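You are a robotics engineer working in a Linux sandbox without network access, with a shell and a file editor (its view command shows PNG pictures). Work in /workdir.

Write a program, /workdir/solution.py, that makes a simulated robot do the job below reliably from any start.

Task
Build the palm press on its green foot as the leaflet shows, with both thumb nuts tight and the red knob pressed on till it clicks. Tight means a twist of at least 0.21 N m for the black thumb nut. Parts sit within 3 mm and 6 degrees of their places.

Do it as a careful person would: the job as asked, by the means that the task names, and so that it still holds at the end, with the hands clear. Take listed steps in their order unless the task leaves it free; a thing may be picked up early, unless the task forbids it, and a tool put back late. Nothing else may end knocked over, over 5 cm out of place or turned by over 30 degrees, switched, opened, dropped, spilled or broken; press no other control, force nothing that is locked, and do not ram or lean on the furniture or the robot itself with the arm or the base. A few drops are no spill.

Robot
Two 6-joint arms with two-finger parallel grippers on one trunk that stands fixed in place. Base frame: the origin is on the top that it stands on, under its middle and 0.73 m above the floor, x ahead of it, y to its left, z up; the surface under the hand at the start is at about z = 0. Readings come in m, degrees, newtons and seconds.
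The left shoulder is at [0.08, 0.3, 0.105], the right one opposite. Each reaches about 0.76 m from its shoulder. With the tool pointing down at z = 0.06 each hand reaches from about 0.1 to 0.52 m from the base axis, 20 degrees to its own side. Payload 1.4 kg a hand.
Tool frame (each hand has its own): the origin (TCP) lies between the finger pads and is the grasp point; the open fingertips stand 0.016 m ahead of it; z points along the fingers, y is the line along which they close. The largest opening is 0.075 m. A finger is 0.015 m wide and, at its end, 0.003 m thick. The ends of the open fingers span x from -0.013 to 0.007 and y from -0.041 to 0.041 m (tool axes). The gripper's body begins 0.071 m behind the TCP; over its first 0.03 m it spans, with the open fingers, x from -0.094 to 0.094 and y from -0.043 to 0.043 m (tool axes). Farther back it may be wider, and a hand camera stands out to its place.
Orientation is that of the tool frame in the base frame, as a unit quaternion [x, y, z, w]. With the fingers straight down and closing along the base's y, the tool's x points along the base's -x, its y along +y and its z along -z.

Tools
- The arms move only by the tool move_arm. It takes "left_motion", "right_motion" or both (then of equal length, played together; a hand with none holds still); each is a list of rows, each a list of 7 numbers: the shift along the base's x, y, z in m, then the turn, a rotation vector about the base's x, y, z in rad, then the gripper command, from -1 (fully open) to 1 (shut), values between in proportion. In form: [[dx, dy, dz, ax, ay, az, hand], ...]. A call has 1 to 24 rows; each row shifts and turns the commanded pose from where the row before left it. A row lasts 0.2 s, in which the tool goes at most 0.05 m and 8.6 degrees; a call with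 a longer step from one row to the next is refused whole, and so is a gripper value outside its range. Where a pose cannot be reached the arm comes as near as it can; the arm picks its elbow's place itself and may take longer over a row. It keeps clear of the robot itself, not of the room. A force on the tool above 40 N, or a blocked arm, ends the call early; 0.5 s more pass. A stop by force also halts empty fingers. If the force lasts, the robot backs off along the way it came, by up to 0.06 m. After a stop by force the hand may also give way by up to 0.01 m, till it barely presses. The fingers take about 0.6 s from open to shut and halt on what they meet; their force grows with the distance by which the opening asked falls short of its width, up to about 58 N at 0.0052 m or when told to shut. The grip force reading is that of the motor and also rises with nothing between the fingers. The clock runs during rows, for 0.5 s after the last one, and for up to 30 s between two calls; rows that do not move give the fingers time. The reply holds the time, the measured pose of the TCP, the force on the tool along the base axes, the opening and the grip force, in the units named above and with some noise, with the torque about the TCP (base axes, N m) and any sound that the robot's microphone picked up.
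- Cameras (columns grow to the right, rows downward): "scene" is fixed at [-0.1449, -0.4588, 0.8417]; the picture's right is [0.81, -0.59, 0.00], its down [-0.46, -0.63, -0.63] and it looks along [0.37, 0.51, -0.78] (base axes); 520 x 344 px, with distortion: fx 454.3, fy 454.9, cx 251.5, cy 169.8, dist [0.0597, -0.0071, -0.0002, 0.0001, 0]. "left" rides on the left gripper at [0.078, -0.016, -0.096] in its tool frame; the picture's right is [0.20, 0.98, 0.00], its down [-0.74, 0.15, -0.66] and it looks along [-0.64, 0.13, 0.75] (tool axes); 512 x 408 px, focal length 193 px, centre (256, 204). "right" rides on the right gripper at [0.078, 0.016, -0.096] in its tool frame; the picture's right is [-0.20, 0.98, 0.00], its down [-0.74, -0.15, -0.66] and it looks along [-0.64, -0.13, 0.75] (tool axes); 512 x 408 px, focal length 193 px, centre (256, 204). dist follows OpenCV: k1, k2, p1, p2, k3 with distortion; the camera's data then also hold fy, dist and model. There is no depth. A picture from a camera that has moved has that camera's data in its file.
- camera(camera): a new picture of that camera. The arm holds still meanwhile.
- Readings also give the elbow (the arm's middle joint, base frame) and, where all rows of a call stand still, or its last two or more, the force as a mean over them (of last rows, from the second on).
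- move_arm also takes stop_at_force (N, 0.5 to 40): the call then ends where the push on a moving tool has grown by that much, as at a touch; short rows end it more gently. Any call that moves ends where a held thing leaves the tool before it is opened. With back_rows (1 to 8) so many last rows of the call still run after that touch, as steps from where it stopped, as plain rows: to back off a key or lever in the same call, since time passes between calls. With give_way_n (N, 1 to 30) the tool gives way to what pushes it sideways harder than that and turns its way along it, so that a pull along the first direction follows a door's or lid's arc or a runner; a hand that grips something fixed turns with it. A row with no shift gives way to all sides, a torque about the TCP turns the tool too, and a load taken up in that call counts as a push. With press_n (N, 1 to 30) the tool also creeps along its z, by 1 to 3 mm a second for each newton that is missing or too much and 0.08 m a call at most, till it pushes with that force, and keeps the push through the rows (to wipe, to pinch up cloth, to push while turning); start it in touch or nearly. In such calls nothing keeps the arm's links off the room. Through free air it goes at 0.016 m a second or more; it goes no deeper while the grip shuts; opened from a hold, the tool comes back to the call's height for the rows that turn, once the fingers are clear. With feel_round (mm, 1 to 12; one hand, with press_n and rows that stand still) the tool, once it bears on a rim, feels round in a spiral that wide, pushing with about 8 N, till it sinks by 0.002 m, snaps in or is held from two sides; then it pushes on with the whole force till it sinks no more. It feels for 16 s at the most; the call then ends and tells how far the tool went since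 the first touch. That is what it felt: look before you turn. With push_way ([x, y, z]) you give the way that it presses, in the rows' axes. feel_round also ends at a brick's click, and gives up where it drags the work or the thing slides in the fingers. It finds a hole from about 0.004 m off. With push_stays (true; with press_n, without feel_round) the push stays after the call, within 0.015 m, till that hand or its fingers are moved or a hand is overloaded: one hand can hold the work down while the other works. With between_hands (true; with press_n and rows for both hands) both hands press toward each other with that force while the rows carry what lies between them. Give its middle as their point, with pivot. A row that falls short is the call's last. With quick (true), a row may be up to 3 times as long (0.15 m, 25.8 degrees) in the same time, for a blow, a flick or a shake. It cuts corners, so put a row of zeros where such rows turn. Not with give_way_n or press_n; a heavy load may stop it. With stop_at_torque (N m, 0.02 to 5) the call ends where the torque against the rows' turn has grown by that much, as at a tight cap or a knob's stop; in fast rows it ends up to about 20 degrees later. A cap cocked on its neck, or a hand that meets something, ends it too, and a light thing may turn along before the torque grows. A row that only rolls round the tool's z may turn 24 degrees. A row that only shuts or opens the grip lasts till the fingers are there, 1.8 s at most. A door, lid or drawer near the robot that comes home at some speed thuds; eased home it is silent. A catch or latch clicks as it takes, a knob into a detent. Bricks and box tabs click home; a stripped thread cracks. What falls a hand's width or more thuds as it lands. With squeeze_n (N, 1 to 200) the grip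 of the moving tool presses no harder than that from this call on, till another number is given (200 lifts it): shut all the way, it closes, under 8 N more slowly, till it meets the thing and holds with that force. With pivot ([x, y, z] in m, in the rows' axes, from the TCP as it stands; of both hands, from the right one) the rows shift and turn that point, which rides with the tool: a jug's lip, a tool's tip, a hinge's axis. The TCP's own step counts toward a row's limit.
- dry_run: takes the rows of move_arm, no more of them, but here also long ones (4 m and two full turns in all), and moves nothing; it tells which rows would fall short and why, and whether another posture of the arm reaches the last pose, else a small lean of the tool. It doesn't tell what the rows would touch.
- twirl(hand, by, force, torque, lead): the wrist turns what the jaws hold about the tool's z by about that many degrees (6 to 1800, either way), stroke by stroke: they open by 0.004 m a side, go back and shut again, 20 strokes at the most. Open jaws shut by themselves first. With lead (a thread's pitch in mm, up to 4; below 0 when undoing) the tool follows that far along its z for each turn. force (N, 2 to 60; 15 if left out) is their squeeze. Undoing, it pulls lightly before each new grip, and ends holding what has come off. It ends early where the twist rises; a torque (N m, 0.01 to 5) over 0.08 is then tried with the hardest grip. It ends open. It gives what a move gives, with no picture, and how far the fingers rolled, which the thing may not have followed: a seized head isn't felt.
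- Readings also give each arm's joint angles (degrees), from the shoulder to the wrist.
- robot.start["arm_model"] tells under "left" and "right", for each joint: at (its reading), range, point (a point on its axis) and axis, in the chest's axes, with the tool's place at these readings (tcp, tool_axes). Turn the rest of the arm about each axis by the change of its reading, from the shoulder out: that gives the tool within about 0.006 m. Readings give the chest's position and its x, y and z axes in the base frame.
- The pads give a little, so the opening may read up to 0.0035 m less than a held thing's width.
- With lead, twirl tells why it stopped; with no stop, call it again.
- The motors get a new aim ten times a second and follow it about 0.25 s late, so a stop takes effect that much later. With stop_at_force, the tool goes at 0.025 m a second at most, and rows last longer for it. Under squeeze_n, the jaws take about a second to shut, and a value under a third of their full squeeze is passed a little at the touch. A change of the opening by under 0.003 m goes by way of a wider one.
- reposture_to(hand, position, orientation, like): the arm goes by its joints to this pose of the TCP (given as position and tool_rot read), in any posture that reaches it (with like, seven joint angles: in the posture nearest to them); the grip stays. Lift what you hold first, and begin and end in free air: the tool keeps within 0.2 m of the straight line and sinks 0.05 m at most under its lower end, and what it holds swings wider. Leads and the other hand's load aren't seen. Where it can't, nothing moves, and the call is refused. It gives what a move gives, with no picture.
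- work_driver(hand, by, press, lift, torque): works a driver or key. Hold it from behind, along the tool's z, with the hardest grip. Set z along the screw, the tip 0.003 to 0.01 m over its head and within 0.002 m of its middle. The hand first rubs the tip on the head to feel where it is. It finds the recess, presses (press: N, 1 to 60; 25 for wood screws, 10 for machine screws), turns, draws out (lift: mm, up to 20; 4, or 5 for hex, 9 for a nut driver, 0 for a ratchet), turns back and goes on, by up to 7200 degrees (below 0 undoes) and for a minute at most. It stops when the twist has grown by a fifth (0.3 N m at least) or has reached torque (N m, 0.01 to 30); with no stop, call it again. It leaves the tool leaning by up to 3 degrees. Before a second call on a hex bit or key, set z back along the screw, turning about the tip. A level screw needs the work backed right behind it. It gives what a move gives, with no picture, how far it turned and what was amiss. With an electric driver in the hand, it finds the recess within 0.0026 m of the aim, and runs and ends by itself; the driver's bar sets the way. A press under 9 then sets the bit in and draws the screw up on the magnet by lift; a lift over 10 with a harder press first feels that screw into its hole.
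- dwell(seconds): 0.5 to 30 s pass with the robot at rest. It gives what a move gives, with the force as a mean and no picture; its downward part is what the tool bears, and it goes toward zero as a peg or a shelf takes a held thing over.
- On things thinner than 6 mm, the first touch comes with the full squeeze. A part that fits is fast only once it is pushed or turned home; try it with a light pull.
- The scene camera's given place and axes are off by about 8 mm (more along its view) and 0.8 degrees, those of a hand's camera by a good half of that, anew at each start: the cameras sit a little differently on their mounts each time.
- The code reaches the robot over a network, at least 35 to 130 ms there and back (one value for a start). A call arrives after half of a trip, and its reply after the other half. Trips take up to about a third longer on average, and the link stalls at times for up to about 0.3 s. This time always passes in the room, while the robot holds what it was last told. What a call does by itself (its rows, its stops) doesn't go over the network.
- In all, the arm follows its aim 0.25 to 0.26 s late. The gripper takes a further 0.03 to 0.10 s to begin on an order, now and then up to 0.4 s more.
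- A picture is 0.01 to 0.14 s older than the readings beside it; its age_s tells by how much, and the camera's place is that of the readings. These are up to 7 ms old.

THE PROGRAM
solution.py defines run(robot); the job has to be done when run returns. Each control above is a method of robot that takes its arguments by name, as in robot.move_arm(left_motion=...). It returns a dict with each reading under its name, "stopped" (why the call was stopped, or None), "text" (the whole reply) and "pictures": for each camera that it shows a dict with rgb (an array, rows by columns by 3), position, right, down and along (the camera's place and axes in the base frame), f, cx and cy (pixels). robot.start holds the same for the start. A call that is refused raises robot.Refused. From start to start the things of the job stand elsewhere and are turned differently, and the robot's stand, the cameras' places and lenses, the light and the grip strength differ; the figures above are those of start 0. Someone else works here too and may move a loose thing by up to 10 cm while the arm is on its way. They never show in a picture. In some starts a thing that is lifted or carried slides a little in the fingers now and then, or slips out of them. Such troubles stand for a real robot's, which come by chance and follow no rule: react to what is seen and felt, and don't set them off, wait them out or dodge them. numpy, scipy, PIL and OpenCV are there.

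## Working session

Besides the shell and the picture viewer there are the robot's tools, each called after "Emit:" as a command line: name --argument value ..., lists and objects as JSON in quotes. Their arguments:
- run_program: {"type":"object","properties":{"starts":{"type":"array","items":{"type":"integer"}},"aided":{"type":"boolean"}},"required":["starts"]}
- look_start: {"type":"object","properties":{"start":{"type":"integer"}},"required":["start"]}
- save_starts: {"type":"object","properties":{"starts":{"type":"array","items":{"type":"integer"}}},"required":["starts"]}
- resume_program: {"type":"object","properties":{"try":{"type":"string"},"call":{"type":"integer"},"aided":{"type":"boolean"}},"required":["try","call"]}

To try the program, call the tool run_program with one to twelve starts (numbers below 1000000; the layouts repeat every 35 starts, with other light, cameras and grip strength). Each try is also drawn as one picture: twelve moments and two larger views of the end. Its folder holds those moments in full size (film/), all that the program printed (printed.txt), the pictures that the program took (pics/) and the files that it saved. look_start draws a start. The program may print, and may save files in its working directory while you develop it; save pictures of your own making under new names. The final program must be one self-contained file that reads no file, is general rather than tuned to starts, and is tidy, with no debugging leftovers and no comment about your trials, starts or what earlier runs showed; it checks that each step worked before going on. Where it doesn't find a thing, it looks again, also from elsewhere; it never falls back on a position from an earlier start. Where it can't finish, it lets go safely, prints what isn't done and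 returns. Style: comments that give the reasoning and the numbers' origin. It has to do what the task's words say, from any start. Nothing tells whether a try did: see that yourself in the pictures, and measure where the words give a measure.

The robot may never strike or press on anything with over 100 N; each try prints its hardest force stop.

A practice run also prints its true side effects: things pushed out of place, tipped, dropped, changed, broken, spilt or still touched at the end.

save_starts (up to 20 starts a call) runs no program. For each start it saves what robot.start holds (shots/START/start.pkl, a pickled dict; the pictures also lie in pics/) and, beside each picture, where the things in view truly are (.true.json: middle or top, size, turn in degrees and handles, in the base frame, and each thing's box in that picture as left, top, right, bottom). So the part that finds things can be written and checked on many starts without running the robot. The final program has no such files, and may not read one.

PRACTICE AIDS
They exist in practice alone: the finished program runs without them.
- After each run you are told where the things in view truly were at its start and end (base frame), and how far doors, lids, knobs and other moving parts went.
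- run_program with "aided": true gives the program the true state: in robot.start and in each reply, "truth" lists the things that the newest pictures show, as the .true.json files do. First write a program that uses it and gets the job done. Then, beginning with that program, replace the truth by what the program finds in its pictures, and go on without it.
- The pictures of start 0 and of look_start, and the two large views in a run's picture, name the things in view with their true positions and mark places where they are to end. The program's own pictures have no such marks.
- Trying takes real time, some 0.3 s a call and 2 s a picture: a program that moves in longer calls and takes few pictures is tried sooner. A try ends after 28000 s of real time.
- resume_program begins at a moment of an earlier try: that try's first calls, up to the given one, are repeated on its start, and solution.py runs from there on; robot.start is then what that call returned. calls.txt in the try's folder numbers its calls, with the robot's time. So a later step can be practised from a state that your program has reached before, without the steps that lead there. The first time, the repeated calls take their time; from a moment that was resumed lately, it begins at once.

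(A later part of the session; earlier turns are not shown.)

Emit:
run_program --starts '[5,6,7,9,14,16,20,22,23,25,31,33]' --aided true

```text
start 5: the program ran to its end; ended at 1089 s after 683 calls; force stops 0; side effects: none; picture: runs/021_start5/film.png
truly, at the start (base frame, m): brass nest die middle [0.137, 0.132, 0.01], turned 138.0 degrees; spacer sleeve middle [0.333, 0.016, 0.038], turned 108.0 degrees; green press bridge middle [0.235, -0.317, 0.012], turned 109.0 degrees; return spring middle [0.264, -0.078, 0.008], turned -83.0 degrees; steel ram middle [0.088, -0.023, 0.051], turned 20.0 degrees; black thumb nut middle [0.166, 0.058, 0.008], turned -41.0 degrees; red palm knob middle [0.248, -0.15, 0.016], turned 45.0 degrees; big plunger middle [0.337, 0.383, 0.016], turned -60.0 degrees; big plunger middle [0.299, 0.383, 0.016], turned -130.0 degrees; short steel spring coils middle [0.337, 0.427, 0.016], slid to 0.0 (shut 0.0, open 0.007); short steel spring middle [0.337, 0.427, 0.009], turned 90.0 degrees; ram holder middle [0.33, -0.155, 0.019], turned -90.0 degrees; big plunger middle [0.261, 0.383, 0.016], turned 160.0 degrees; short steel spring coils middle [0.299, 0.427, 0.016], slid to 0.0 (shut 0.0, open 0.007); spring and plunger holder middle [0.28, 0.405, 0.006], turned -90.0 degrees; short steel spring middle [0.299, 0.427, 0.009], turned 90.0 degrees
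truly, at the end (base frame, m): brass nest die middle [0.23, 0.06, 0.02], turned 29.0 degrees; spacer sleeve middle [0.23, 0.009, 0.056], turned 128.0 degrees; spacer sleeve middle [0.23, 0.11, 0.056], turned 107.0 degrees; green press bridge middle [0.23, 0.06, 0.105], turned -90.0 degrees; return spring middle [0.229, 0.06, 0.116], turned -89.0 degrees; steel ram middle [0.23, 0.06, 0.106], turned 62.0 degrees; black thumb nut middle [0.23, 0.01, 0.116], turned 177.0 degrees; black thumb nut middle [0.23, 0.11, 0.116], turned -133.0 degrees; red palm knob middle [0.23, 0.06, 0.162], turned 67.0 degrees; big plunger middle [0.337, 0.383, 0.016], turned -60.0 degrees; big plunger middle [0.299, 0.383, 0.016], turned -130.0 degrees; return spring coils middle [0.229, 0.06, 0.13], slid to 0.0012 (shut 0.0, open 0.014); big plunger middle [0.261, 0.383, 0.016], turned 160.0 degrees; short steel spring coils middle [0.299, 0.427, 0.016], slid to 0.0 (shut 0.0, open 0.007); big plunger middle [0.223, 0.383, 0.016], turned 90.0 degrees; short steel spring coils middle [0.261, 0.427, 0.016], slid to 0.0 (shut 0.0, open 0.007)
truly, parts that move: short steel spring coils slides from 0 (shut) to 7 (open) mm: 0 at the start, 0 to 0 on the way, 0 at the end; return spring coils slides from 0 (shut) to 14 (open) mm: 0 at the start, 0 to 6.8 on the way, 1.2 at the end
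solution.py:879: RuntimeWarning: Mean of empty slice.
  mount, information, support = max(fits, key=lambda fit: fit[2].mean())
  ret = ret.dtype.type(ret / rcount)
solution.py:880: RuntimeWarning: Mean of empty slice.
  note('fingers', arm.name, support.mean(), step_between(arm.given_mount, mount) / ([MM] * 3 + [DEG] * 3))  #DBG
the right hand does not get where it is sent
the left hand does not get where it is sent
the ram is not where it was expected
The press is built, both nuts are tight and the knob has clicked.

start 6: the program ran to its end; ended at 1049 s after 666 calls; force stops 0; side effects: palm press does not stay where it was left; picture: runs/021_start6/film.png
truly, at the start (base frame, m): brass nest die middle [0.424, 0.183, 0.01], turned -109.0 degrees; spacer sleeve middle [0.217, -0.031, 0.038], turned -140.0 degrees; spacer sleeve middle [0.427, 0.049, 0.038], turned -7.0 degrees; green press bridge middle [0.264, -0.184, 0.012], turned 165.0 degrees; return spring middle [0.167, 0.079, 0.008], turned 49.0 degrees; steel ram middle [0.349, 0.135, 0.051], turned -139.0 degrees; black thumb nut middle [0.23, 0.217, 0.008], turned -117.0 degrees; black thumb nut middle [0.355, 0.199, 0.008], turned 28.0 degrees; red palm knob middle [0.26, -0.28, 0.016], turned -120.0 degrees; big plunger middle [0.387, 0.333, 0.016], turned -60.0 degrees; big plunger middle [0.349, 0.333, 0.016], turned -130.0 degrees; short steel spring coils middle [0.387, 0.377, 0.016], slid to 0.0 (shut 0.0, open 0.007); short steel spring middle [0.387, 0.377, 0.009], turned 90.0 degrees; big plunger middle [0.311, 0.333, 0.016], turned 160.0 degrees; ram holder middle [0.38, -0.205, 0.019], turned -90.0 degrees; short steel spring coils middle [0.349, 0.377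, 0.016], slid to 0.0 (shut 0.0, open 0.007)
truly, at the end (base frame, m): brass nest die middle [0.28, 0.01, 0.02], turned -29.0 degrees; spacer sleeve middle [0.28, 0.059, 0.056], turned -142.0 degrees; spacer sleeve middle [0.28, -0.04, 0.056], turned 2.0 degrees; green press bridge middle [0.28, 0.01, 0.105], turned -90.0 degrees; return spring middle [0.28, 0.01, 0.116], turned 29.0 degrees; steel ram middle [0.28, 0.01, 0.106], turned -160.0 degrees; black thumb nut middle [0.28, -0.04, 0.116], turned 150.0 degrees; black thumb nut middle [0.28, 0.06, 0.116], turned -133.0 degrees; red palm knob middle [0.28, 0.01, 0.162], turned -31.0 degrees; big plunger middle [0.311, 0.333, 0.016], turned 160.0 degrees; big plunger middle [0.349, 0.333, 0.016], turned -130.0 degrees; big plunger middle [0.273, 0.333, 0.016], turned 90.0 degrees; big plunger middle [0.387, 0.333, 0.016], turned -60.0 degrees; ram holder middle [0.38, -0.205, 0.019], turned -90.0 degrees; spring and plunger holder middle [0.33, 0.355, 0.006], turned -90.0 degrees; return spring coils middle [0.28, 0.01, 0.13], slid to 0.0015 (shut 0.0, open 0.014)
truly, parts that move: short steel spring coils slides from 0 (shut) to 7 (open) mm: 0 at the start, 0 to 0 on the way, 0 at the end; return spring coils slides from 0 (shut) to 14 (open) mm: 0 at the start, 0 to 2.8 on the way, 1.5 at the end
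solution.py:879: RuntimeWarning: Mean of empty slice.
  mount, information, support = max(fits, key=lambda fit: fit[2].mean())
  ret = ret.dtype.type(ret / rcount)
solution.py:880: RuntimeWarning: Mean of empty slice.
  note('fingers', arm.name, support.mean(), step_between(arm.given_mount, mount) / ([MM] * 3 + [DEG] * 3))  #DBG
right arm: stopped in row 8 (right hand): the held thing left the tool; the commanded pose is now the measured one
the bridge has slipped out of the fingers
the nut has slid in the fingers
The press is built, both nuts are tight and the knob has clicked.

start 7: the program ran to its end; ended at 305 s after 177 calls; force stops 0; side effects: none; picture: runs/021_start7/film.png
truly, at the start (base frame, m): brass nest die middle [0.284, -0.155, 0.01], turned -115.0 degrees; spacer sleeve middle [0.301, 0.087, 0.038], turned -129.0 degrees; spacer sleeve middle [0.21, 0.139, 0.038], turned -89.0 degrees; green press bridge middle [0.372, -0.359, 0.012], turned 178.0 degrees; return spring middle [0.37, -0.07, 0.008], turned -101.0 degrees; steel ram middle [0.382, -0.124, 0.051], turned -131.0 degrees; black thumb nut middle [0.178, -0.025, 0.008], turned -109.0 degrees; black thumb nut middle [0.388, 0.17, 0.008], turned 143.0 degrees; red palm knob middle [0.136, -0.186, 0.016], turned 68.0 degrees; big plunger middle [0.387, 0.283, 0.016], turned -60.0 degrees; short steel spring coils middle [0.387, 0.327, 0.016], slid to 0.0 (shut 0.0, open 0.007); ram holder middle [0.38, -0.255, 0.019], turned -90.0 degrees; big plunger middle [0.349, 0.283, 0.016], turned -130.0 degrees; short steel spring middle [0.387, 0.327, 0.009], turned 90.0 degrees; short steel spring coils middle [0.349, 0.327, 0.016], slid to 0.0 (shut 0.0, open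 0.007); short steel spring middle [0.349, 0.327, 0.009], turned 90.0 degrees
truly, at the end (base frame, m): brass nest die middle [0.342, -0.318, 0.013], turned -62.0 degrees; spacer sleeve middle [0.301, 0.087, 0.038], turned -129.0 degrees; spacer sleeve middle [0.21, 0.139, 0.038], turned -89.0 degrees; green press bridge middle [0.372, -0.359, 0.012], turned 178.0 degrees; return spring middle [0.37, -0.07, 0.008], turned -101.0 degrees; steel ram middle [0.382, -0.124, 0.051], turned -131.0 degrees; black thumb nut middle [0.178, -0.025, 0.008], turned -109.0 degrees; black thumb nut middle [0.388, 0.17, 0.008], turned 143.0 degrees; red palm knob middle [0.136, -0.186, 0.016], turned 68.0 degrees; ram holder middle [0.38, -0.255, 0.019], turned -90.0 degrees; big plunger middle [0.311, 0.283, 0.016], turned 160.0 degrees; big plunger middle [0.273, 0.283, 0.016], turned 90.0 degrees; big plunger middle [0.349, 0.283, 0.016], turned -130.0 degrees; big plunger middle [0.387, 0.283, 0.016], turned -60.0 degrees; spring and plunger holder middle [0.33, 0.305, 0.006], turned -90.0 degrees; return spring coils middle [0.37, -0.07, 0.023], slid to 0.0 (shut 0.0, open 0.014)
truly, parts that move: short steel spring coils slides from 0 (shut) to 7 (open) mm: 0 at the start, 0 to 0 on the way, 0 at the end; return spring coils slides from 0 (shut) to 14 (open) mm: 0 at the start, 0 to 0 on the way, 0 at the end
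solution.py:879: RuntimeWarning: Mean of empty slice.
  mount, information, support = max(fits, key=lambda fit: fit[2].mean())
  ret = ret.dtype.type(ret / rcount)
solution.py:880: RuntimeWarning: Mean of empty slice.
  note('fingers', arm.name, support.mean(), step_between(arm.given_mount, mount) / ([MM] * 3 + [DEG] * 3))  #DBG
right arm: stopped in row 10 (right hand): the held thing left the tool; the commanded pose is now the measured one
the die has slipped out of the fingers
the die was missed by the fingers
the die is not where it was expected
Stopped, as no hand can get at the die. Not fitted: die, sleeve, sleeve, bridge, nut, nut, spring, ram, knob.

start 9: the program ran to its end; ended at 1239 s after 783 calls; force stops 0; side effects: none; picture: runs/021_start9/film.png
truly, at the start (base frame, m): brass nest die middle [0.209, 0.186, 0.01], turned -65.0 degrees; spacer sleeve middle [0.304, 0.156, 0.038], turned 137.0 degrees; spacer sleeve middle [0.255, 0.271, 0.038], turned -145.0 degrees; green press bridge middle [0.069, 0.146, 0.012], turned -88.0 degrees; return spring middle [0.165, -0.119, 0.008], turned 40.0 degrees; steel ram middle [0.307, 0.11, 0.051], turned 0.0 degrees; black thumb nut middle [0.248, -0.096, 0.008], turned -116.0 degrees; black thumb nut middle [0.2, 0.283, 0.008], turned 47.0 degrees; red palm knob middle [0.127, 0.017, 0.016], turned 85.0 degrees; big plunger middle [0.337, 0.383, 0.016], turned -60.0 degrees; big plunger middle [0.299, 0.383, 0.016], turned -130.0 degrees; short steel spring coils middle [0.337, 0.427, 0.016], slid to 0.0 (shut 0.0, open 0.007); short steel spring middle [0.337, 0.427, 0.009], turned 90.0 degrees; ram holder middle [0.33, -0.155, 0.019], turned -90.0 degrees; short steel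 spring coils middle [0.299, 0.427, 0.016], slid to 0.0 (shut 0.0, open 0.007); spring and plunger holder middle [0.28, 0.405, 0.006], turned -90.0 degrees
truly, at the end (base frame, m): brass nest die middle [0.23, 0.06, 0.02], turned -106.0 degrees; spacer sleeve middle [0.23, 0.009, 0.056], turned 106.0 degrees; spacer sleeve middle [0.23, 0.109, 0.056], turned -174.0 degrees; green press bridge middle [0.23, 0.061, 0.105], turned -90.0 degrees; return spring middle [0.23, 0.061, 0.116], turned 57.0 degrees; steel ram middle [0.23, 0.06, 0.106], turned -41.0 degrees; black thumb nut middle [0.23, 0.01, 0.116], turned -122.0 degrees; black thumb nut middle [0.23, 0.11, 0.116], turned -108.0 degrees; red palm knob middle [0.23, 0.06, 0.162], turned 114.0 degrees; return spring coils middle [0.23, 0.061, 0.13], slid to 0.0012 (shut 0.0, open 0.014); big plunger middle [0.299, 0.383, 0.016], turned -130.0 degrees; big plunger middle [0.261, 0.383, 0.016], turned 160.0 degrees; ram holder middle [0.33, -0.155, 0.019], turned -90.0 degrees; big plunger middle [0.223, 0.383, 0.016], turned 90.0 degrees; spring and plunger holder middle [0.28, 0.405, 0.006], turned -90.0 degrees; palm press leaflet middle [0.548, 0.081, 0.133], turned -99.0 degrees
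truly, parts that move: short steel spring coils slides from 0 (shut) to 7 (open) mm: 0 at the start, 0 to 0 on the way, 0 at the end; return spring coils slides from 0 (shut) to 14 (open) mm: 0 at the start, 0 to 7.5 on the way, 1.2 at the end
solution.py:879: RuntimeWarning: Mean of empty slice.
  mount, information, support = max(fits, key=lambda fit: fit[2].mean())
  ret = ret.dtype.type(ret / rcount)
solution.py:880: RuntimeWarning: Mean of empty slice.
  note('fingers', arm.name, support.mean(), step_between(arm.given_mount, mount) / ([MM] * 3 + [DEG] * 3))  #DBG
the bridge has slid in the fingers
the bridge is not seen in the fingers
the bridge is not seen in the fingers
the bridge is not seen in the fingers
the bridge is not seen in the fingers
the bridge is not seen in the fingers
the bridge is not seen in the fingers
the bridge is not seen in the fingers
left arm: stopped in row 4 (left hand): the held thing left the tool; the commanded pose is now the measured one
the bridge has slipped out of the fingers
the left hand does not get where it is sent
The press is built, both nuts are tight and the knob has clicked.

start 14: the program ran to its end; ended at 1281 s after 817 calls; force stops 0; side effects: none; picture: runs/021_start14/film.png
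truly, at the start (base frame, m): brass nest die middle [0.373, 0.295, 0.01], turned 101.0 degrees; spacer sleeve middle [0.265, -0.143, 0.038], turned -67.0 degrees; spacer sleeve middle [0.14, 0.165, 0.038], turned 82.0 degrees; green press bridge middle [0.143, -0.1, 0.012], turned -14.0 degrees; return spring middle [0.401, -0.09, 0.008], turned 105.0 degrees; steel ram middle [0.321, 0.197, 0.051], turned -96.0 degrees; black thumb nut middle [0.4, 0.11, 0.008], turned 168.0 degrees; black thumb nut middle [0.29, -0.065, 0.008], turned -14.0 degrees; red palm knob middle [0.203, 0.016, 0.016], turned 150.0 degrees; big plunger middle [0.387, 0.383, 0.016], turned -60.0 degrees; big plunger middle [0.349, 0.383, 0.016], turned -130.0 degrees; big plunger middle [0.311, 0.383, 0.016], turned 160.0 degrees; short steel spring coils middle [0.387, 0.427, 0.016], slid to 0.0 (shut 0.0, open 0.007); spring and plunger holder middle [0.33, 0.405, 0.006], turned -90.0 degrees; short steel spring middle [0.387, 0.427, 0.009], turned 90.0 degrees; short steel spring coils middle [0.349, 0.427, 0.016], slid to 0.0 (shut 0.0, open 0.007)
truly, at the end (base frame, m): brass nest die middle [0.28, 0.06, 0.02], turned 10.0 degrees; spacer sleeve middle [0.279, 0.01, 0.056], turned -48.0 degrees; spacer sleeve middle [0.28, 0.11, 0.056], turned 84.0 degrees; green press bridge middle [0.28, 0.06, 0.105], turned 90.0 degrees; return spring middle [0.28, 0.06, 0.116], turned 106.0 degrees; steel ram middle [0.28, 0.059, 0.106], turned -115.0 degrees; black thumb nut middle [0.28, 0.01, 0.116], turned 179.0 degrees; black thumb nut middle [0.28, 0.11, 0.116], turned -79.0 degrees; red palm knob middle [0.28, 0.059, 0.162], turned -72.0 degrees; big plunger middle [0.311, 0.383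, 0.016], turned 160.0 degrees; big plunger middle [0.273, 0.383, 0.016], turned 90.0 degrees; big plunger middle [0.349, 0.383, 0.016], turned -130.0 degrees; big plunger middle [0.387, 0.383, 0.016], turned -60.0 degrees; spring and plunger holder middle [0.33, 0.405, 0.006], turned -90.0 degrees; ram holder middle [0.38, -0.155, 0.019], turned -90.0 degrees; palm press leaflet middle [0.555, 0.113, 0.133], turned -90.0 degrees
truly, parts that move: short steel spring coils slides from 0 (shut) to 7 (open) mm: 0 at the start, 0 to 0 on the way, 0 at the end; return spring coils slides from 0 (shut) to 14 (open) mm: 0 at the start, 0 to 3 on the way, 1.2 at the end
solution.py:879: RuntimeWarning: Mean of empty slice.
  mount, information, support = max(fits, key=lambda fit: fit[2].mean())
  ret = ret.dtype.type(ret / rcount)
solution.py:880: RuntimeWarning: Mean of empty slice.
  note('fingers', arm.name, support.mean(), step_between(arm.given_mount, mount) / ([MM] * 3 + [DEG] * 3))  #DBG
the sleeve has slid in the fingers
left arm: stopped in row 12 (left hand): the held thing left the tool; the commanded pose is now the measured one
the bridge has slipped out of the fingers
the ram is not where it was expected
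the knob does not go in
the knob does not go in
The press is built, both nuts are tight and the knob has clicked.

start 16: the program ran to its end; ended at 1216 s after 764 calls; force stops 0; side effects: none; picture: runs/021_start16/film.png
truly, at the start (base frame, m): brass nest die middle [0.32, 0.162, 0.01], turned -15.0 degrees; spacer sleeve middle [0.327, 0.268, 0.038], turned -55.0 degrees; spacer sleeve middle [0.17, -0.056, 0.038], turned 78.0 degrees; green press bridge middle [0.295, -0.294, 0.012], turned 26.0 degrees; steel ram middle [0.204, -0.142, 0.051], turned 67.0 degrees; black thumb nut middle [0.084, 0.005, 0.008], turned -113.0 degrees; black thumb nut middle [0.165, 0.165, 0.008], turned -94.0 degrees; red palm knob middle [0.024, -0.103, 0.016], turned -77.0 degrees; big plunger middle [0.337, 0.333, 0.016], turned -60.0 degrees; ram holder middle [0.33, -0.205, 0.019], turned -90.0 degrees; short steel spring coils middle [0.337, 0.377, 0.016], slid to 0.0 (shut 0.0, open 0.007); big plunger middle [0.299, 0.333, 0.016], turned -130.0 degrees; short steel spring middle [0.337, 0.377, 0.009], turned 90.0 degrees; short steel spring coils middle [0.299, 0.377, 0.016], slid to 0.0 (shut 0.0, open 0.007); short steel spring middle [0.299, 0.377, 0.009], turned 90.0 degrees; big plunger middle [0.261, 0.333, 0.016], turned 160.0 degrees
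truly, at the end (base frame, m): spacer sleeve middle [0.23, -0.04, 0.055], turned 89.0 degrees; green press bridge middle [0.229, 0.01, 0.105], turned 90.0 degrees; steel ram middle [0.229, 0.01, 0.106], turned -102.0 degrees; black thumb nut middle [0.23, -0.04, 0.116], turned -143.0 degrees; red palm knob middle [0.229, 0.01, 0.162], turned -68.0 degrees; big plunger middle [0.299, 0.333, 0.016], turned -130.0 degrees; big plunger middle [0.337, 0.333, 0.016], turned -60.0 degrees; big plunger middle [0.261, 0.333, 0.016], turned 160.0 degrees; short steel spring coils middle [0.337, 0.377, 0.016], slid to 0.0 (shut 0.0, open 0.007); ram holder middle [0.33, -0.205, 0.019], turned -90.0 degrees; short steel spring coils middle [0.261, 0.377, 0.016], slid to 0.0 (shut 0.0, open 0.007); big plunger middle [0.223, 0.333, 0.016], turned 90.0 degrees; spring and plunger holder middle [0.28, 0.355, 0.006], turned -90.0 degrees; short steel spring coils middle [0.223, 0.377, 0.016], slid to 0.0 (shut 0.0, open 0.007); set of cord locks leaflet middle [0.494, 0.55, 0.133], turned -90.0 degrees
truly, parts that move: short steel spring coils slides from 0 (shut) to 7 (open) mm: 0 at the start, 0 to 0 on the way, 0 at the end; return spring coils slides from 0 (shut) to 14 (open) mm: 0 at the start, 0 to 2.6 on the way, 1.2 at the end
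solution.py:879: RuntimeWarning: Mean of empty slice.
  mount, information, support = max(fits, key=lambda fit: fit[2].mean())
  ret = ret.dtype.type(ret / rcount)
solution.py:880: RuntimeWarning: Mean of empty slice.
  note('fingers', arm.name, support.mean(), step_between(arm.given_mount, mount) / ([MM] * 3 + [DEG] * 3))  #DBG
the die is not where it was expected
the nut has slid in the fingers
the nut has slid in the fingers
the ram has slid in the fingers
the ram is not where it was expected
the ram is not seen in the fingers
right arm: stopped in row 1 (right hand): the held thing left the tool; the commanded pose is now the measured one
the ram has slipped out of the fingers
The press is built, both nuts are tight and the knob has clicked.

start 20: the program ran to its end; ended at 1025 s after 616 calls; force stops 0; side effects: none; picture: runs/021_start20/film.png
truly, at the start (base frame, m): brass nest die middle [0.411, 0.13, 0.01], turned 86.0 degrees; spacer sleeve middle [0.365, 0.023, 0.038], turned -138.0 degrees; spacer sleeve middle [0.143, 0.034, 0.038], turned 154.0 degrees; green press bridge middle [0.166, -0.107, 0.012], turned -150.0 degrees; return spring middle [0.192, 0.202, 0.008], turned 156.0 degrees; steel ram middle [0.424, -0.043, 0.051], turned -113.0 degrees; black thumb nut middle [0.213, 0.002, 0.008], turned 95.0 degrees; black thumb nut middle [0.364, 0.222, 0.008], turned -18.0 degrees; red palm knob middle [0.244, -0.276, 0.016], turned 89.0 degrees; big plunger middle [0.387, 0.383, 0.016], turned -60.0 degrees; big plunger middle [0.349, 0.383, 0.016], turned -130.0 degrees; big plunger middle [0.311, 0.383, 0.016], turned 160.0 degrees; short steel spring coils middle [0.387, 0.427, 0.016], slid to 0.0 (shut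 0.0, open 0.007); spring and plunger holder middle [0.33, 0.405, 0.006], turned -90.0 degrees; short steel spring middle [0.387, 0.427, 0.009], turned 90.0 degrees; short steel spring coils middle [0.349, 0.427, 0.016], slid to 0.0 (shut 0.0, open 0.007)
truly, at the end (base frame, m): brass nest die middle [0.28, 0.06, 0.02], turned -164.0 degrees; spacer sleeve middle [0.28, 0.111, 0.056], turned -129.0 degrees; spacer sleeve middle [0.28, 0.011, 0.056], turned 174.0 degrees; green press bridge middle [0.279, 0.06, 0.105], turned -90.0 degrees; return spring middle [0.279, 0.06, 0.116], turned 148.0 degrees; steel ram middle [0.28, 0.061, 0.106], turned -94.0 degrees; black thumb nut middle [0.28, 0.11, 0.116], turned 17.0 degrees; black thumb nut middle [0.28, 0.01, 0.116], turned -86.0 degrees; red palm knob middle [0.28, 0.061, 0.162], turned -171.0 degrees; return spring coils middle [0.279, 0.06, 0.13], slid to 0.0012 (shut 0.0, open 0.014); big plunger middle [0.311, 0.383, 0.016], turned 160.0 degrees; big plunger middle [0.349, 0.383, 0.016], turned -130.0 degrees; big plunger middle [0.273, 0.383, 0.016], turned 90.0 degrees; big plunger middle [0.387, 0.383, 0.016], turned -60.0 degrees; short steel spring coils middle [0.273, 0.427, 0.016], slid to 0.0 (shut 0.0, open 0.007); spring and plunger holder middle [0.33, 0.405, 0.006], turned -90.0 degrees
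truly, parts that move: short steel spring coils slides from 0 (shut) to 7 (open) mm: 0 at the start, 0 to 0 on the way, 0 at the end; return spring coils slides from 0 (shut) to 14 (open) mm: 0 at the start, 0 to 2.7 on the way, 1.2 at the end
solution.py:879: RuntimeWarning: Mean of empty slice.
  mount, information, support = max(fits, key=lambda fit: fit[2].mean())
  ret = ret.dtype.type(ret / rcount)
solution.py:880: RuntimeWarning: Mean of empty slice.
  note('fingers', arm.name, support.mean(), step_between(arm.given_mount, mount) / ([MM] * 3 + [DEG] * 3))  #DBG
The press is built, both nuts are tight and the knob has clicked.

start 22: the program ran to its end; ended at 1147 s after 719 calls; force stops 0; side effects: none; picture: runs/021_start22/film.png
truly, at the start (base frame, m): brass nest die middle [0.276, 0.213, 0.01], turned -162.0 degrees; spacer sleeve middle [0.203, 0.021, 0.038], turned 53.0 degrees; spacer sleeve middle [0.441, 0.198, 0.038], turned -45.0 degrees; green press bridge middle [0.338, 0.251, 0.012], turned -84.0 degrees; return spring middle [0.198, 0.067, 0.008], turned 94.0 degrees; steel ram middle [0.332, 0.14, 0.051], turned 93.0 degrees; black thumb nut middle [0.444, 0.33, 0.008], turned -141.0 degrees; black thumb nut middle [0.317, 0.01, 0.008], turned 77.0 degrees; red palm knob middle [0.268, -0.106, 0.016], turned -41.0 degrees; big plunger middle [0.387, 0.433, 0.016], turned -60.0 degrees; big plunger middle [0.349, 0.433, 0.016], turned -130.0 degrees; big plunger middle [0.311, 0.433, 0.016], turned 160.0 degrees; spring and plunger holder middle [0.33, 0.455, 0.006], turned -90.0 degrees; short steel spring coils middle [0.387, 0.477, 0.016], slid to 0.0 (shut 0.0, open 0.007); big plunger middle [0.273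, 0.433, 0.016], turned 90.0 degrees; short steel spring coils middle [0.349, 0.477, 0.016], slid to 0.0 (shut 0.0, open 0.007)
truly, at the end (base frame, m): brass nest die middle [0.28, 0.11, 0.02], turned -94.0 degrees; spacer sleeve middle [0.28, 0.06, 0.055], turned 62.0 degrees; spacer sleeve middle [0.28, 0.16, 0.056], turned -54.0 degrees; green press bridge middle [0.28, 0.11, 0.105], turned -90.0 degrees; return spring middle [0.281, 0.109, 0.116], turned 131.0 degrees; steel ram middle [0.28, 0.11, 0.106], turned 31.0 degrees; black thumb nut middle [0.28, 0.16, 0.116], turned 132.0 degrees; black thumb nut middle [0.28, 0.06, 0.116], turned 17.0 degrees; red palm knob middle [0.28, 0.11, 0.162], turned -42.0 degrees; return spring coils middle [0.281, 0.109, 0.13], slid to 0.0012 (shut 0.0, open 0.014); big plunger middle [0.311, 0.433, 0.016], turned 160.0 degrees; big plunger middle [0.273, 0.433, 0.016], turned 90.0 degrees; big plunger middle [0.349, 0.433, 0.016], turned -130.0 degrees; big plunger middle [0.387, 0.433, 0.016], turned -60.0 degrees; spring and plunger holder middle [0.33, 0.455, 0.006], turned -90.0 degrees; ram holder middle [0.38, -0.105, 0.019], turned -90.0 degrees
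truly, parts that move: short steel spring coils slides from 0 (shut) to 7 (open) mm: 0 at the start, 0 to 0 on the way, 0 at the end; return spring coils slides from 0 (shut) to 14 (open) mm: 0 at the start, 0 to 4.3 on the way, 1.2 at the end
solution.py:879: RuntimeWarning: Mean of empty slice.
  mount, information, support = max(fits, key=lambda fit: fit[2].mean())
  ret = ret.dtype.type(ret / rcount)
solution.py:880: RuntimeWarning: Mean of empty slice.
  note('fingers', arm.name, support.mean(), step_between(arm.given_mount, mount) / ([MM] * 3 + [DEG] * 3))  #DBG
the knob does not go in
The press is built, both nuts are tight and the knob has clicked.

start 23: the program ran to its end; ended at 2387 s after 1565 calls; force stops 0; side effects: none; picture: runs/021_start23/film.png
truly, at the start (base frame, m): brass nest die middle [0.358, -0.358, 0.01], turned -64.0 degrees; spacer sleeve middle [0.308, -0.308, 0.038], turned 27.0 degrees; spacer sleeve middle [0.203, -0.162, 0.038], turned -106.0 degrees; green press bridge middle [0.159, -0.441, 0.012], turned 145.0 degrees; steel ram middle [0.292, -0.447, 0.051], turned -153.0 degrees; black thumb nut middle [0.363, -0.177, 0.008], turned 33.0 degrees; black thumb nut middle [0.072, -0.143, 0.008], turned 55.0 degrees; set of cord locks leaflet middle [0.497, 0.251, 0.133], turned -91.0 degrees; palm press leaflet middle [0.528, -0.236, 0.133], turned -81.0 degrees; red barrel tray middle [0.265, 0.445, 0.006], turned -90.0 degrees; ram holder middle [0.33, -0.505, 0.019], turned -90.0 degrees; short steel spring coils middle [0.337, 0.077, 0.016], slid to 0.0 (shut 0.0, open 0.007); short steel spring middle [0.337, 0.077, 0.009], turned 90.0 degrees; big plunger middle [0.337, 0.033, 0.016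], turned -60.0 degrees; spring and plunger holder middle [0.28, 0.055, 0.006], turned -90.0 degrees; big plunger middle [0.299, 0.033, 0.016], turned -130.0 degrees
truly, at the end (base frame, m): brass nest die middle [0.23, -0.29, 0.02], turned -164.0 degrees; spacer sleeve middle [0.23, -0.239, 0.055], turned 132.0 degrees; spacer sleeve middle [0.231, -0.34, 0.055], turned -68.0 degrees; green press bridge middle [0.23, -0.29, 0.105], turned -90.0 degrees; return spring middle [0.229, -0.29, 0.116], turned -89.0 degrees; steel ram middle [0.23, -0.29, 0.106], turned -136.0 degrees; black thumb nut middle [0.23, -0.24, 0.116], turned 48.0 degrees; black thumb nut middle [0.23, -0.34, 0.116], turned -8.0 degrees; red palm knob middle [0.23, -0.29, 0.162], turned 63.0 degrees; palm press leaflet middle [0.532, -0.236, 0.133], turned -82.0 degrees; set of cord locks leaflet middle [0.497, 0.251, 0.133], turned -91.0 degrees; ram holder middle [0.33, -0.505, 0.019], turned -90.0 degrees
truly, parts that move: short steel spring coils slides from 0 (shut) to 7 (open) mm: 0 at the start, 0 to 0 on the way, 0 at the end; return spring coils slides from 0 (shut) to 14 (open) mm: 0 at the start, 0 to 7.3 on the way, 1.5 at the end
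solution.py:879: RuntimeWarning: Mean of empty slice.
  mount, information, support = max(fits, key=lambda fit: fit[2].mean())
  ret = ret.dtype.type(ret / rcount)
solution.py:880: RuntimeWarning: Mean of empty slice.
  note('fingers', arm.name, support.mean(), step_between(arm.given_mount, mount) / ([MM] * 3 + [DEG] * 3))  #DBG
the sleeve has slid in the fingers
right arm: stopped in row 16 (right hand): the held thing left the tool; the commanded pose is now the measured one
the sleeve has slipped out of the fingers
right arm: stopped in row 9 (right hand): the held thing left the tool; the commanded pose is now the measured one
the die has slipped out of the fingers
the left hand does not get where it is sent
the nut is not where it was expected
the left hand does not get where it is sent
the nut does not go in
the nut does not go in
the nut does not go in
the nut does not go in
the nut does not go in
the nut does not go in
the nut does not go in
the nut does not go in
The press is built, both nuts are tight and the knob has clicked.

start 25: the program ran to its end; ended at 552 s after 321 calls; force stops 0; side effects: pp die on the floor; picture: runs/021_start25/film.png
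truly, at the start (base frame, m): brass nest die middle [0.489, 0.376, 0.01], turned 54.0 degrees; spacer sleeve middle [0.127, 0.219, 0.038], turned -85.0 degrees; spacer sleeve middle [0.295, 0.336, 0.038], turned -108.0 degrees; green press bridge middle [0.16, 0.02, 0.012], turned -14.0 degrees; return spring middle [0.41, 0.282, 0.008], turned -76.0 degrees; steel ram middle [0.159, 0.17, 0.051], turned -36.0 degrees; black thumb nut middle [0.355, 0.382, 0.008], turned 84.0 degrees; black thumb nut middle [0.147, 0.355, 0.008], turned 158.0 degrees; red palm knob middle [0.292, -0.193, 0.016], turned -156.0 degrees; return spring coils middle [0.41, 0.282, 0.023], slid to 0.0 (shut 0.0, open 0.014); big plunger middle [0.387, 0.483, 0.016], turned -60.0 degrees; big plunger middle [0.349, 0.483, 0.016], turned -130.0 degrees; big plunger middle [0.311, 0.483, 0.016], turned 160.0 degrees; big plunger middle [0.273, 0.483, 0.016], turned 90.0 degrees; spring and plunger holder middle [0.33, 0.505, 0.006], turned -90.0 degrees; short steel spring coils middle [0.387, 0.527, 0.016], slid to 0.0 (shut 0.0, open 0.007)
truly, at the end (base frame, m): spacer sleeve middle [0.295, 0.336, 0.038], turned -108.0 degrees; green press bridge middle [0.16, 0.02, 0.012], turned -14.0 degrees; return spring middle [0.41, 0.282, 0.008], turned -76.0 degrees; steel ram middle [0.159, 0.171, 0.051], turned -36.0 degrees; black thumb nut middle [0.355, 0.382, 0.008], turned 84.0 degrees; black thumb nut middle [0.147, 0.355, 0.008], turned 158.0 degrees; red palm knob middle [0.292, -0.193, 0.016], turned -156.0 degrees; return spring coils middle [0.41, 0.282, 0.023], slid to 0.0 (shut 0.0, open 0.014); big plunger middle [0.311, 0.483, 0.016], turned 160.0 degrees; big plunger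 middle [0.349, 0.483, 0.016], turned -130.0 degrees; big plunger middle [0.273, 0.483, 0.016], turned 90.0 degrees; big plunger middle [0.387, 0.483, 0.016], turned -60.0 degrees; spring and plunger holder middle [0.33, 0.505, 0.006], turned -90.0 degrees; short steel spring coils middle [0.273, 0.527, 0.016], slid to 0.0 (shut 0.0, open 0.007); palm press leaflet middle [0.578, 0.111, 0.133], turned -80.0 degrees; ram holder middle [0.38, -0.055, 0.019], turned -90.0 degrees
truly, parts that move: return spring coils slides from 0 (shut) to 14 (open) mm: 0 at the start, 0 to 0 on the way, 0 at the end; short steel spring coils slides from 0 (shut) to 7 (open) mm: 0 at the start, 0 to 0 on the way, 0 at the end
solution.py:879: RuntimeWarning: Mean of empty slice.
  mount, information, support = max(fits, key=lambda fit: fit[2].mean())
  ret = ret.dtype.type(ret / rcount)
solution.py:880: RuntimeWarning: Mean of empty slice.
  note('fingers', arm.name, support.mean(), step_between(arm.given_mount, mount) / ([MM] * 3 + [DEG] * 3))  #DBG
left arm: stopped in row 20 (left hand): the held thing left the tool; the commanded pose is now the measured one
the die has slipped out of the fingers
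Stopped, as the die is nowhere to be seen. Not fitted: die, sleeve, sleeve, bridge, nut, nut, spring, ram, knob.

start 31: the program ran to its end; ended at 644 s after 409 calls; force stops 0; side effects: none; picture: runs/021_start31/film.png
truly, at the start (base frame, m): brass nest die middle [0.403, 0.097, 0.01], turned -122.0 degrees; spacer sleeve middle [0.351, 0.3, 0.038], turned 161.0 degrees; spacer sleeve middle [0.421, 0.171, 0.038], turned -98.0 degrees; green press bridge middle [0.177, -0.015, 0.012], turned 142.0 degrees; return spring middle [0.405, -0.134, 0.008], turned 6.0 degrees; steel ram middle [0.339, 0.014, 0.051], turned 94.0 degrees; black thumb nut middle [0.177, 0.149, 0.008], turned -56.0 degrees; black thumb nut middle [0.167, 0.26, 0.008], turned -5.0 degrees; red palm knob middle [0.195, -0.132, 0.016], turned 158.0 degrees; return spring coils middle [0.405, -0.134, 0.023], slid to 0.0 (shut 0.0, open 0.014); big plunger middle [0.387, 0.483, 0.016], turned -60.0 degrees; big plunger middle [0.349, 0.483, 0.016], turned -130.0 degrees; big plunger middle [0.311, 0.483, 0.016], turned 160.0 degrees; big plunger middle [0.273, 0.483, 0.016], turned 90.0 degrees; spring and plunger holder middle [0.33, 0.505, 0.006], turned -90.0 degrees; short steel spring coils middle [0.387, 0.527, 0.016], slid to 0.0 (shut 0.0, open 0.007)
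truly, at the end (base frame, m): brass nest die middle [0.28, 0.16, 0.02], turned -1.0 degrees; spacer sleeve middle [0.28, 0.11, 0.056], turned 117.0 degrees; spacer sleeve middle [0.281, 0.21, 0.056], turned -78.0 degrees; green press bridge middle [0.281, 0.16, 0.105], turned 90.0 degrees; return spring middle [0.405, -0.134, 0.008], turned 6.0 degrees; steel ram middle [0.339, 0.014, 0.051], turned 94.0 degrees; black thumb nut middle [0.28, 0.11, 0.116], turned -30.0 degrees; black thumb nut middle [0.165, 0.257, 0.008], turned -5.0 degrees; red palm knob middle [0.195, -0.132, 0.016], turned 158.0 degrees; big plunger middle [0.273, 0.483, 0.016], turned 90.0 degrees; big plunger middle [0.311, 0.483, 0.016], turned 160.0 degrees; big plunger middle [0.349, 0.483, 0.016], turned -130.0 degrees; spring and plunger holder middle [0.33, 0.505, 0.006], turned -90.0 degrees; big plunger middle [0.387, 0.483, 0.016], turned -60.0 degrees; ram holder middle [0.38, -0.055, 0.019], turned -90.0 degrees; return spring coils middle [0.405, -0.134, 0.023], slid to 0.0 (shut 0.0, open 0.014)
truly, parts that move: return spring coils slides from 0 (shut) to 14 (open) mm: 0 at the start, 0 to 0 on the way, 0 at the end; short steel spring coils slides from 0 (shut) to 7 (open) mm: 0 at the start, 0 to 0 on the way, 0 at the end
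solution.py:879: RuntimeWarning: Mean of empty slice.
  mount, information, support = max(fits, key=lambda fit: fit[2].mean())
  ret = ret.dtype.type(ret / rcount)
solution.py:880: RuntimeWarning: Mean of empty slice.
  note('fingers', arm.name, support.mean(), step_between(arm.given_mount, mount) / ([MM] * 3 + [DEG] * 3))  #DBG
the nut has slid in the fingers
the left arm has no clear way
the left arm has no clear way
the left arm has no clear way
left arm: out of reach
left arm: out of reach
left arm: out of reach
left arm: out of reach
left arm: out of reach
left arm: out of reach
left arm: out of reach
left arm: out of reach
Stopped, as too many tries have failed. Not fitted: nut, spring, ram, knob.
The left arm could not be parked.

start 33: the program ran to its end; ended at 938 s after 578 calls; force stops 0; side effects: none; picture: runs/021_start33/film.png
truly, at the start (base frame, m): brass nest die middle [0.234, 0.064, 0.01], turned 97.0 degrees; spacer sleeve middle [0.236, -0.211, 0.038], turned 55.0 degrees; spacer sleeve middle [0.364, -0.025, 0.038], turned 29.0 degrees; green press bridge middle [0.145, -0.144, 0.012], turned -177.0 degrees; steel ram middle [0.334, -0.167, 0.051], turned -46.0 degrees; black thumb nut middle [0.214, 0.195, 0.008], turned -107.0 degrees; black thumb nut middle [0.338, 0.086, 0.008], turned 74.0 degrees; red palm knob middle [0.214, -0.349, 0.016], turned 35.0 degrees; big plunger middle [0.387, 0.283, 0.016], turned -60.0 degrees; short steel spring coils middle [0.387, 0.327, 0.016], slid to 0.0 (shut 0.0, open 0.007); big plunger middle [0.349, 0.283, 0.016], turned -130.0 degrees; short steel spring middle [0.387, 0.327, 0.009], turned 90.0 degrees; ram holder middle [0.38, -0.255, 0.019], turned -90.0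 degrees; short steel spring coils middle [0.349, 0.327, 0.016], slid to 0.0 (shut 0.0, open 0.007); short steel spring middle [0.349, 0.327, 0.009], turned 90.0 degrees; spring and plunger holder middle [0.33, 0.305, 0.006], turned -90.0 degrees
truly, at the end (base frame, m): brass nest die middle [0.28, -0.04, 0.02], turned 126.0 degrees; spacer sleeve middle [0.28, 0.01, 0.056], turned 74.0 degrees; spacer sleeve middle [0.28, -0.09, 0.056], turned -2.0 degrees; green press bridge middle [0.279, -0.04, 0.105], turned -90.0 degrees; steel ram middle [0.28, -0.04, 0.106], turned -18.0 degrees; black thumb nut middle [0.28, 0.01, 0.116], turned -154.0 degrees; black thumb nut middle [0.28, -0.09, 0.116], turned 25.0 degrees; red palm knob middle [0.28, -0.04, 0.162], turned 44.0 degrees; ram holder middle [0.38, -0.255, 0.019], turned -90.0 degrees; big plunger middle [0.311, 0.283, 0.016], turned 160.0 degrees; big plunger middle [0.349, 0.283, 0.016], turned -130.0 degrees; big plunger middle [0.273, 0.283, 0.016], turned 90.0 degrees; big plunger middle [0.387, 0.283, 0.016], turned -60.0 degrees; spring and plunger holder middle [0.33, 0.305, 0.006], turned -90.0 degrees; set of cord locks leaflet middle [0.544, 0.5, 0.133], turned -90.0 degrees
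truly, parts that move: short steel spring coils slides from 0 (shut) to 7 (open) mm: 0 at the start, 0 to 0 on the way, 0 at the end; return spring coils slides from 0 (shut) to 14 (open) mm: 0 at the start, 0 to 3.4 on the way, 1.2 at the end
solution.py:879: RuntimeWarning: Mean of empty slice.
  mount, information, support = max(fits, key=lambda fit: fit[2].mean())
  ret = ret.dtype.type(ret / rcount)
solution.py:880: RuntimeWarning: Mean of empty slice.
  note('fingers', arm.name, support.mean(), step_between(arm.given_mount, mount) / ([MM] * 3 + [DEG] * 3))  #DBG
the ram is not where it was expected
The press is built, both nuts are tight and the knob has clicked.
```

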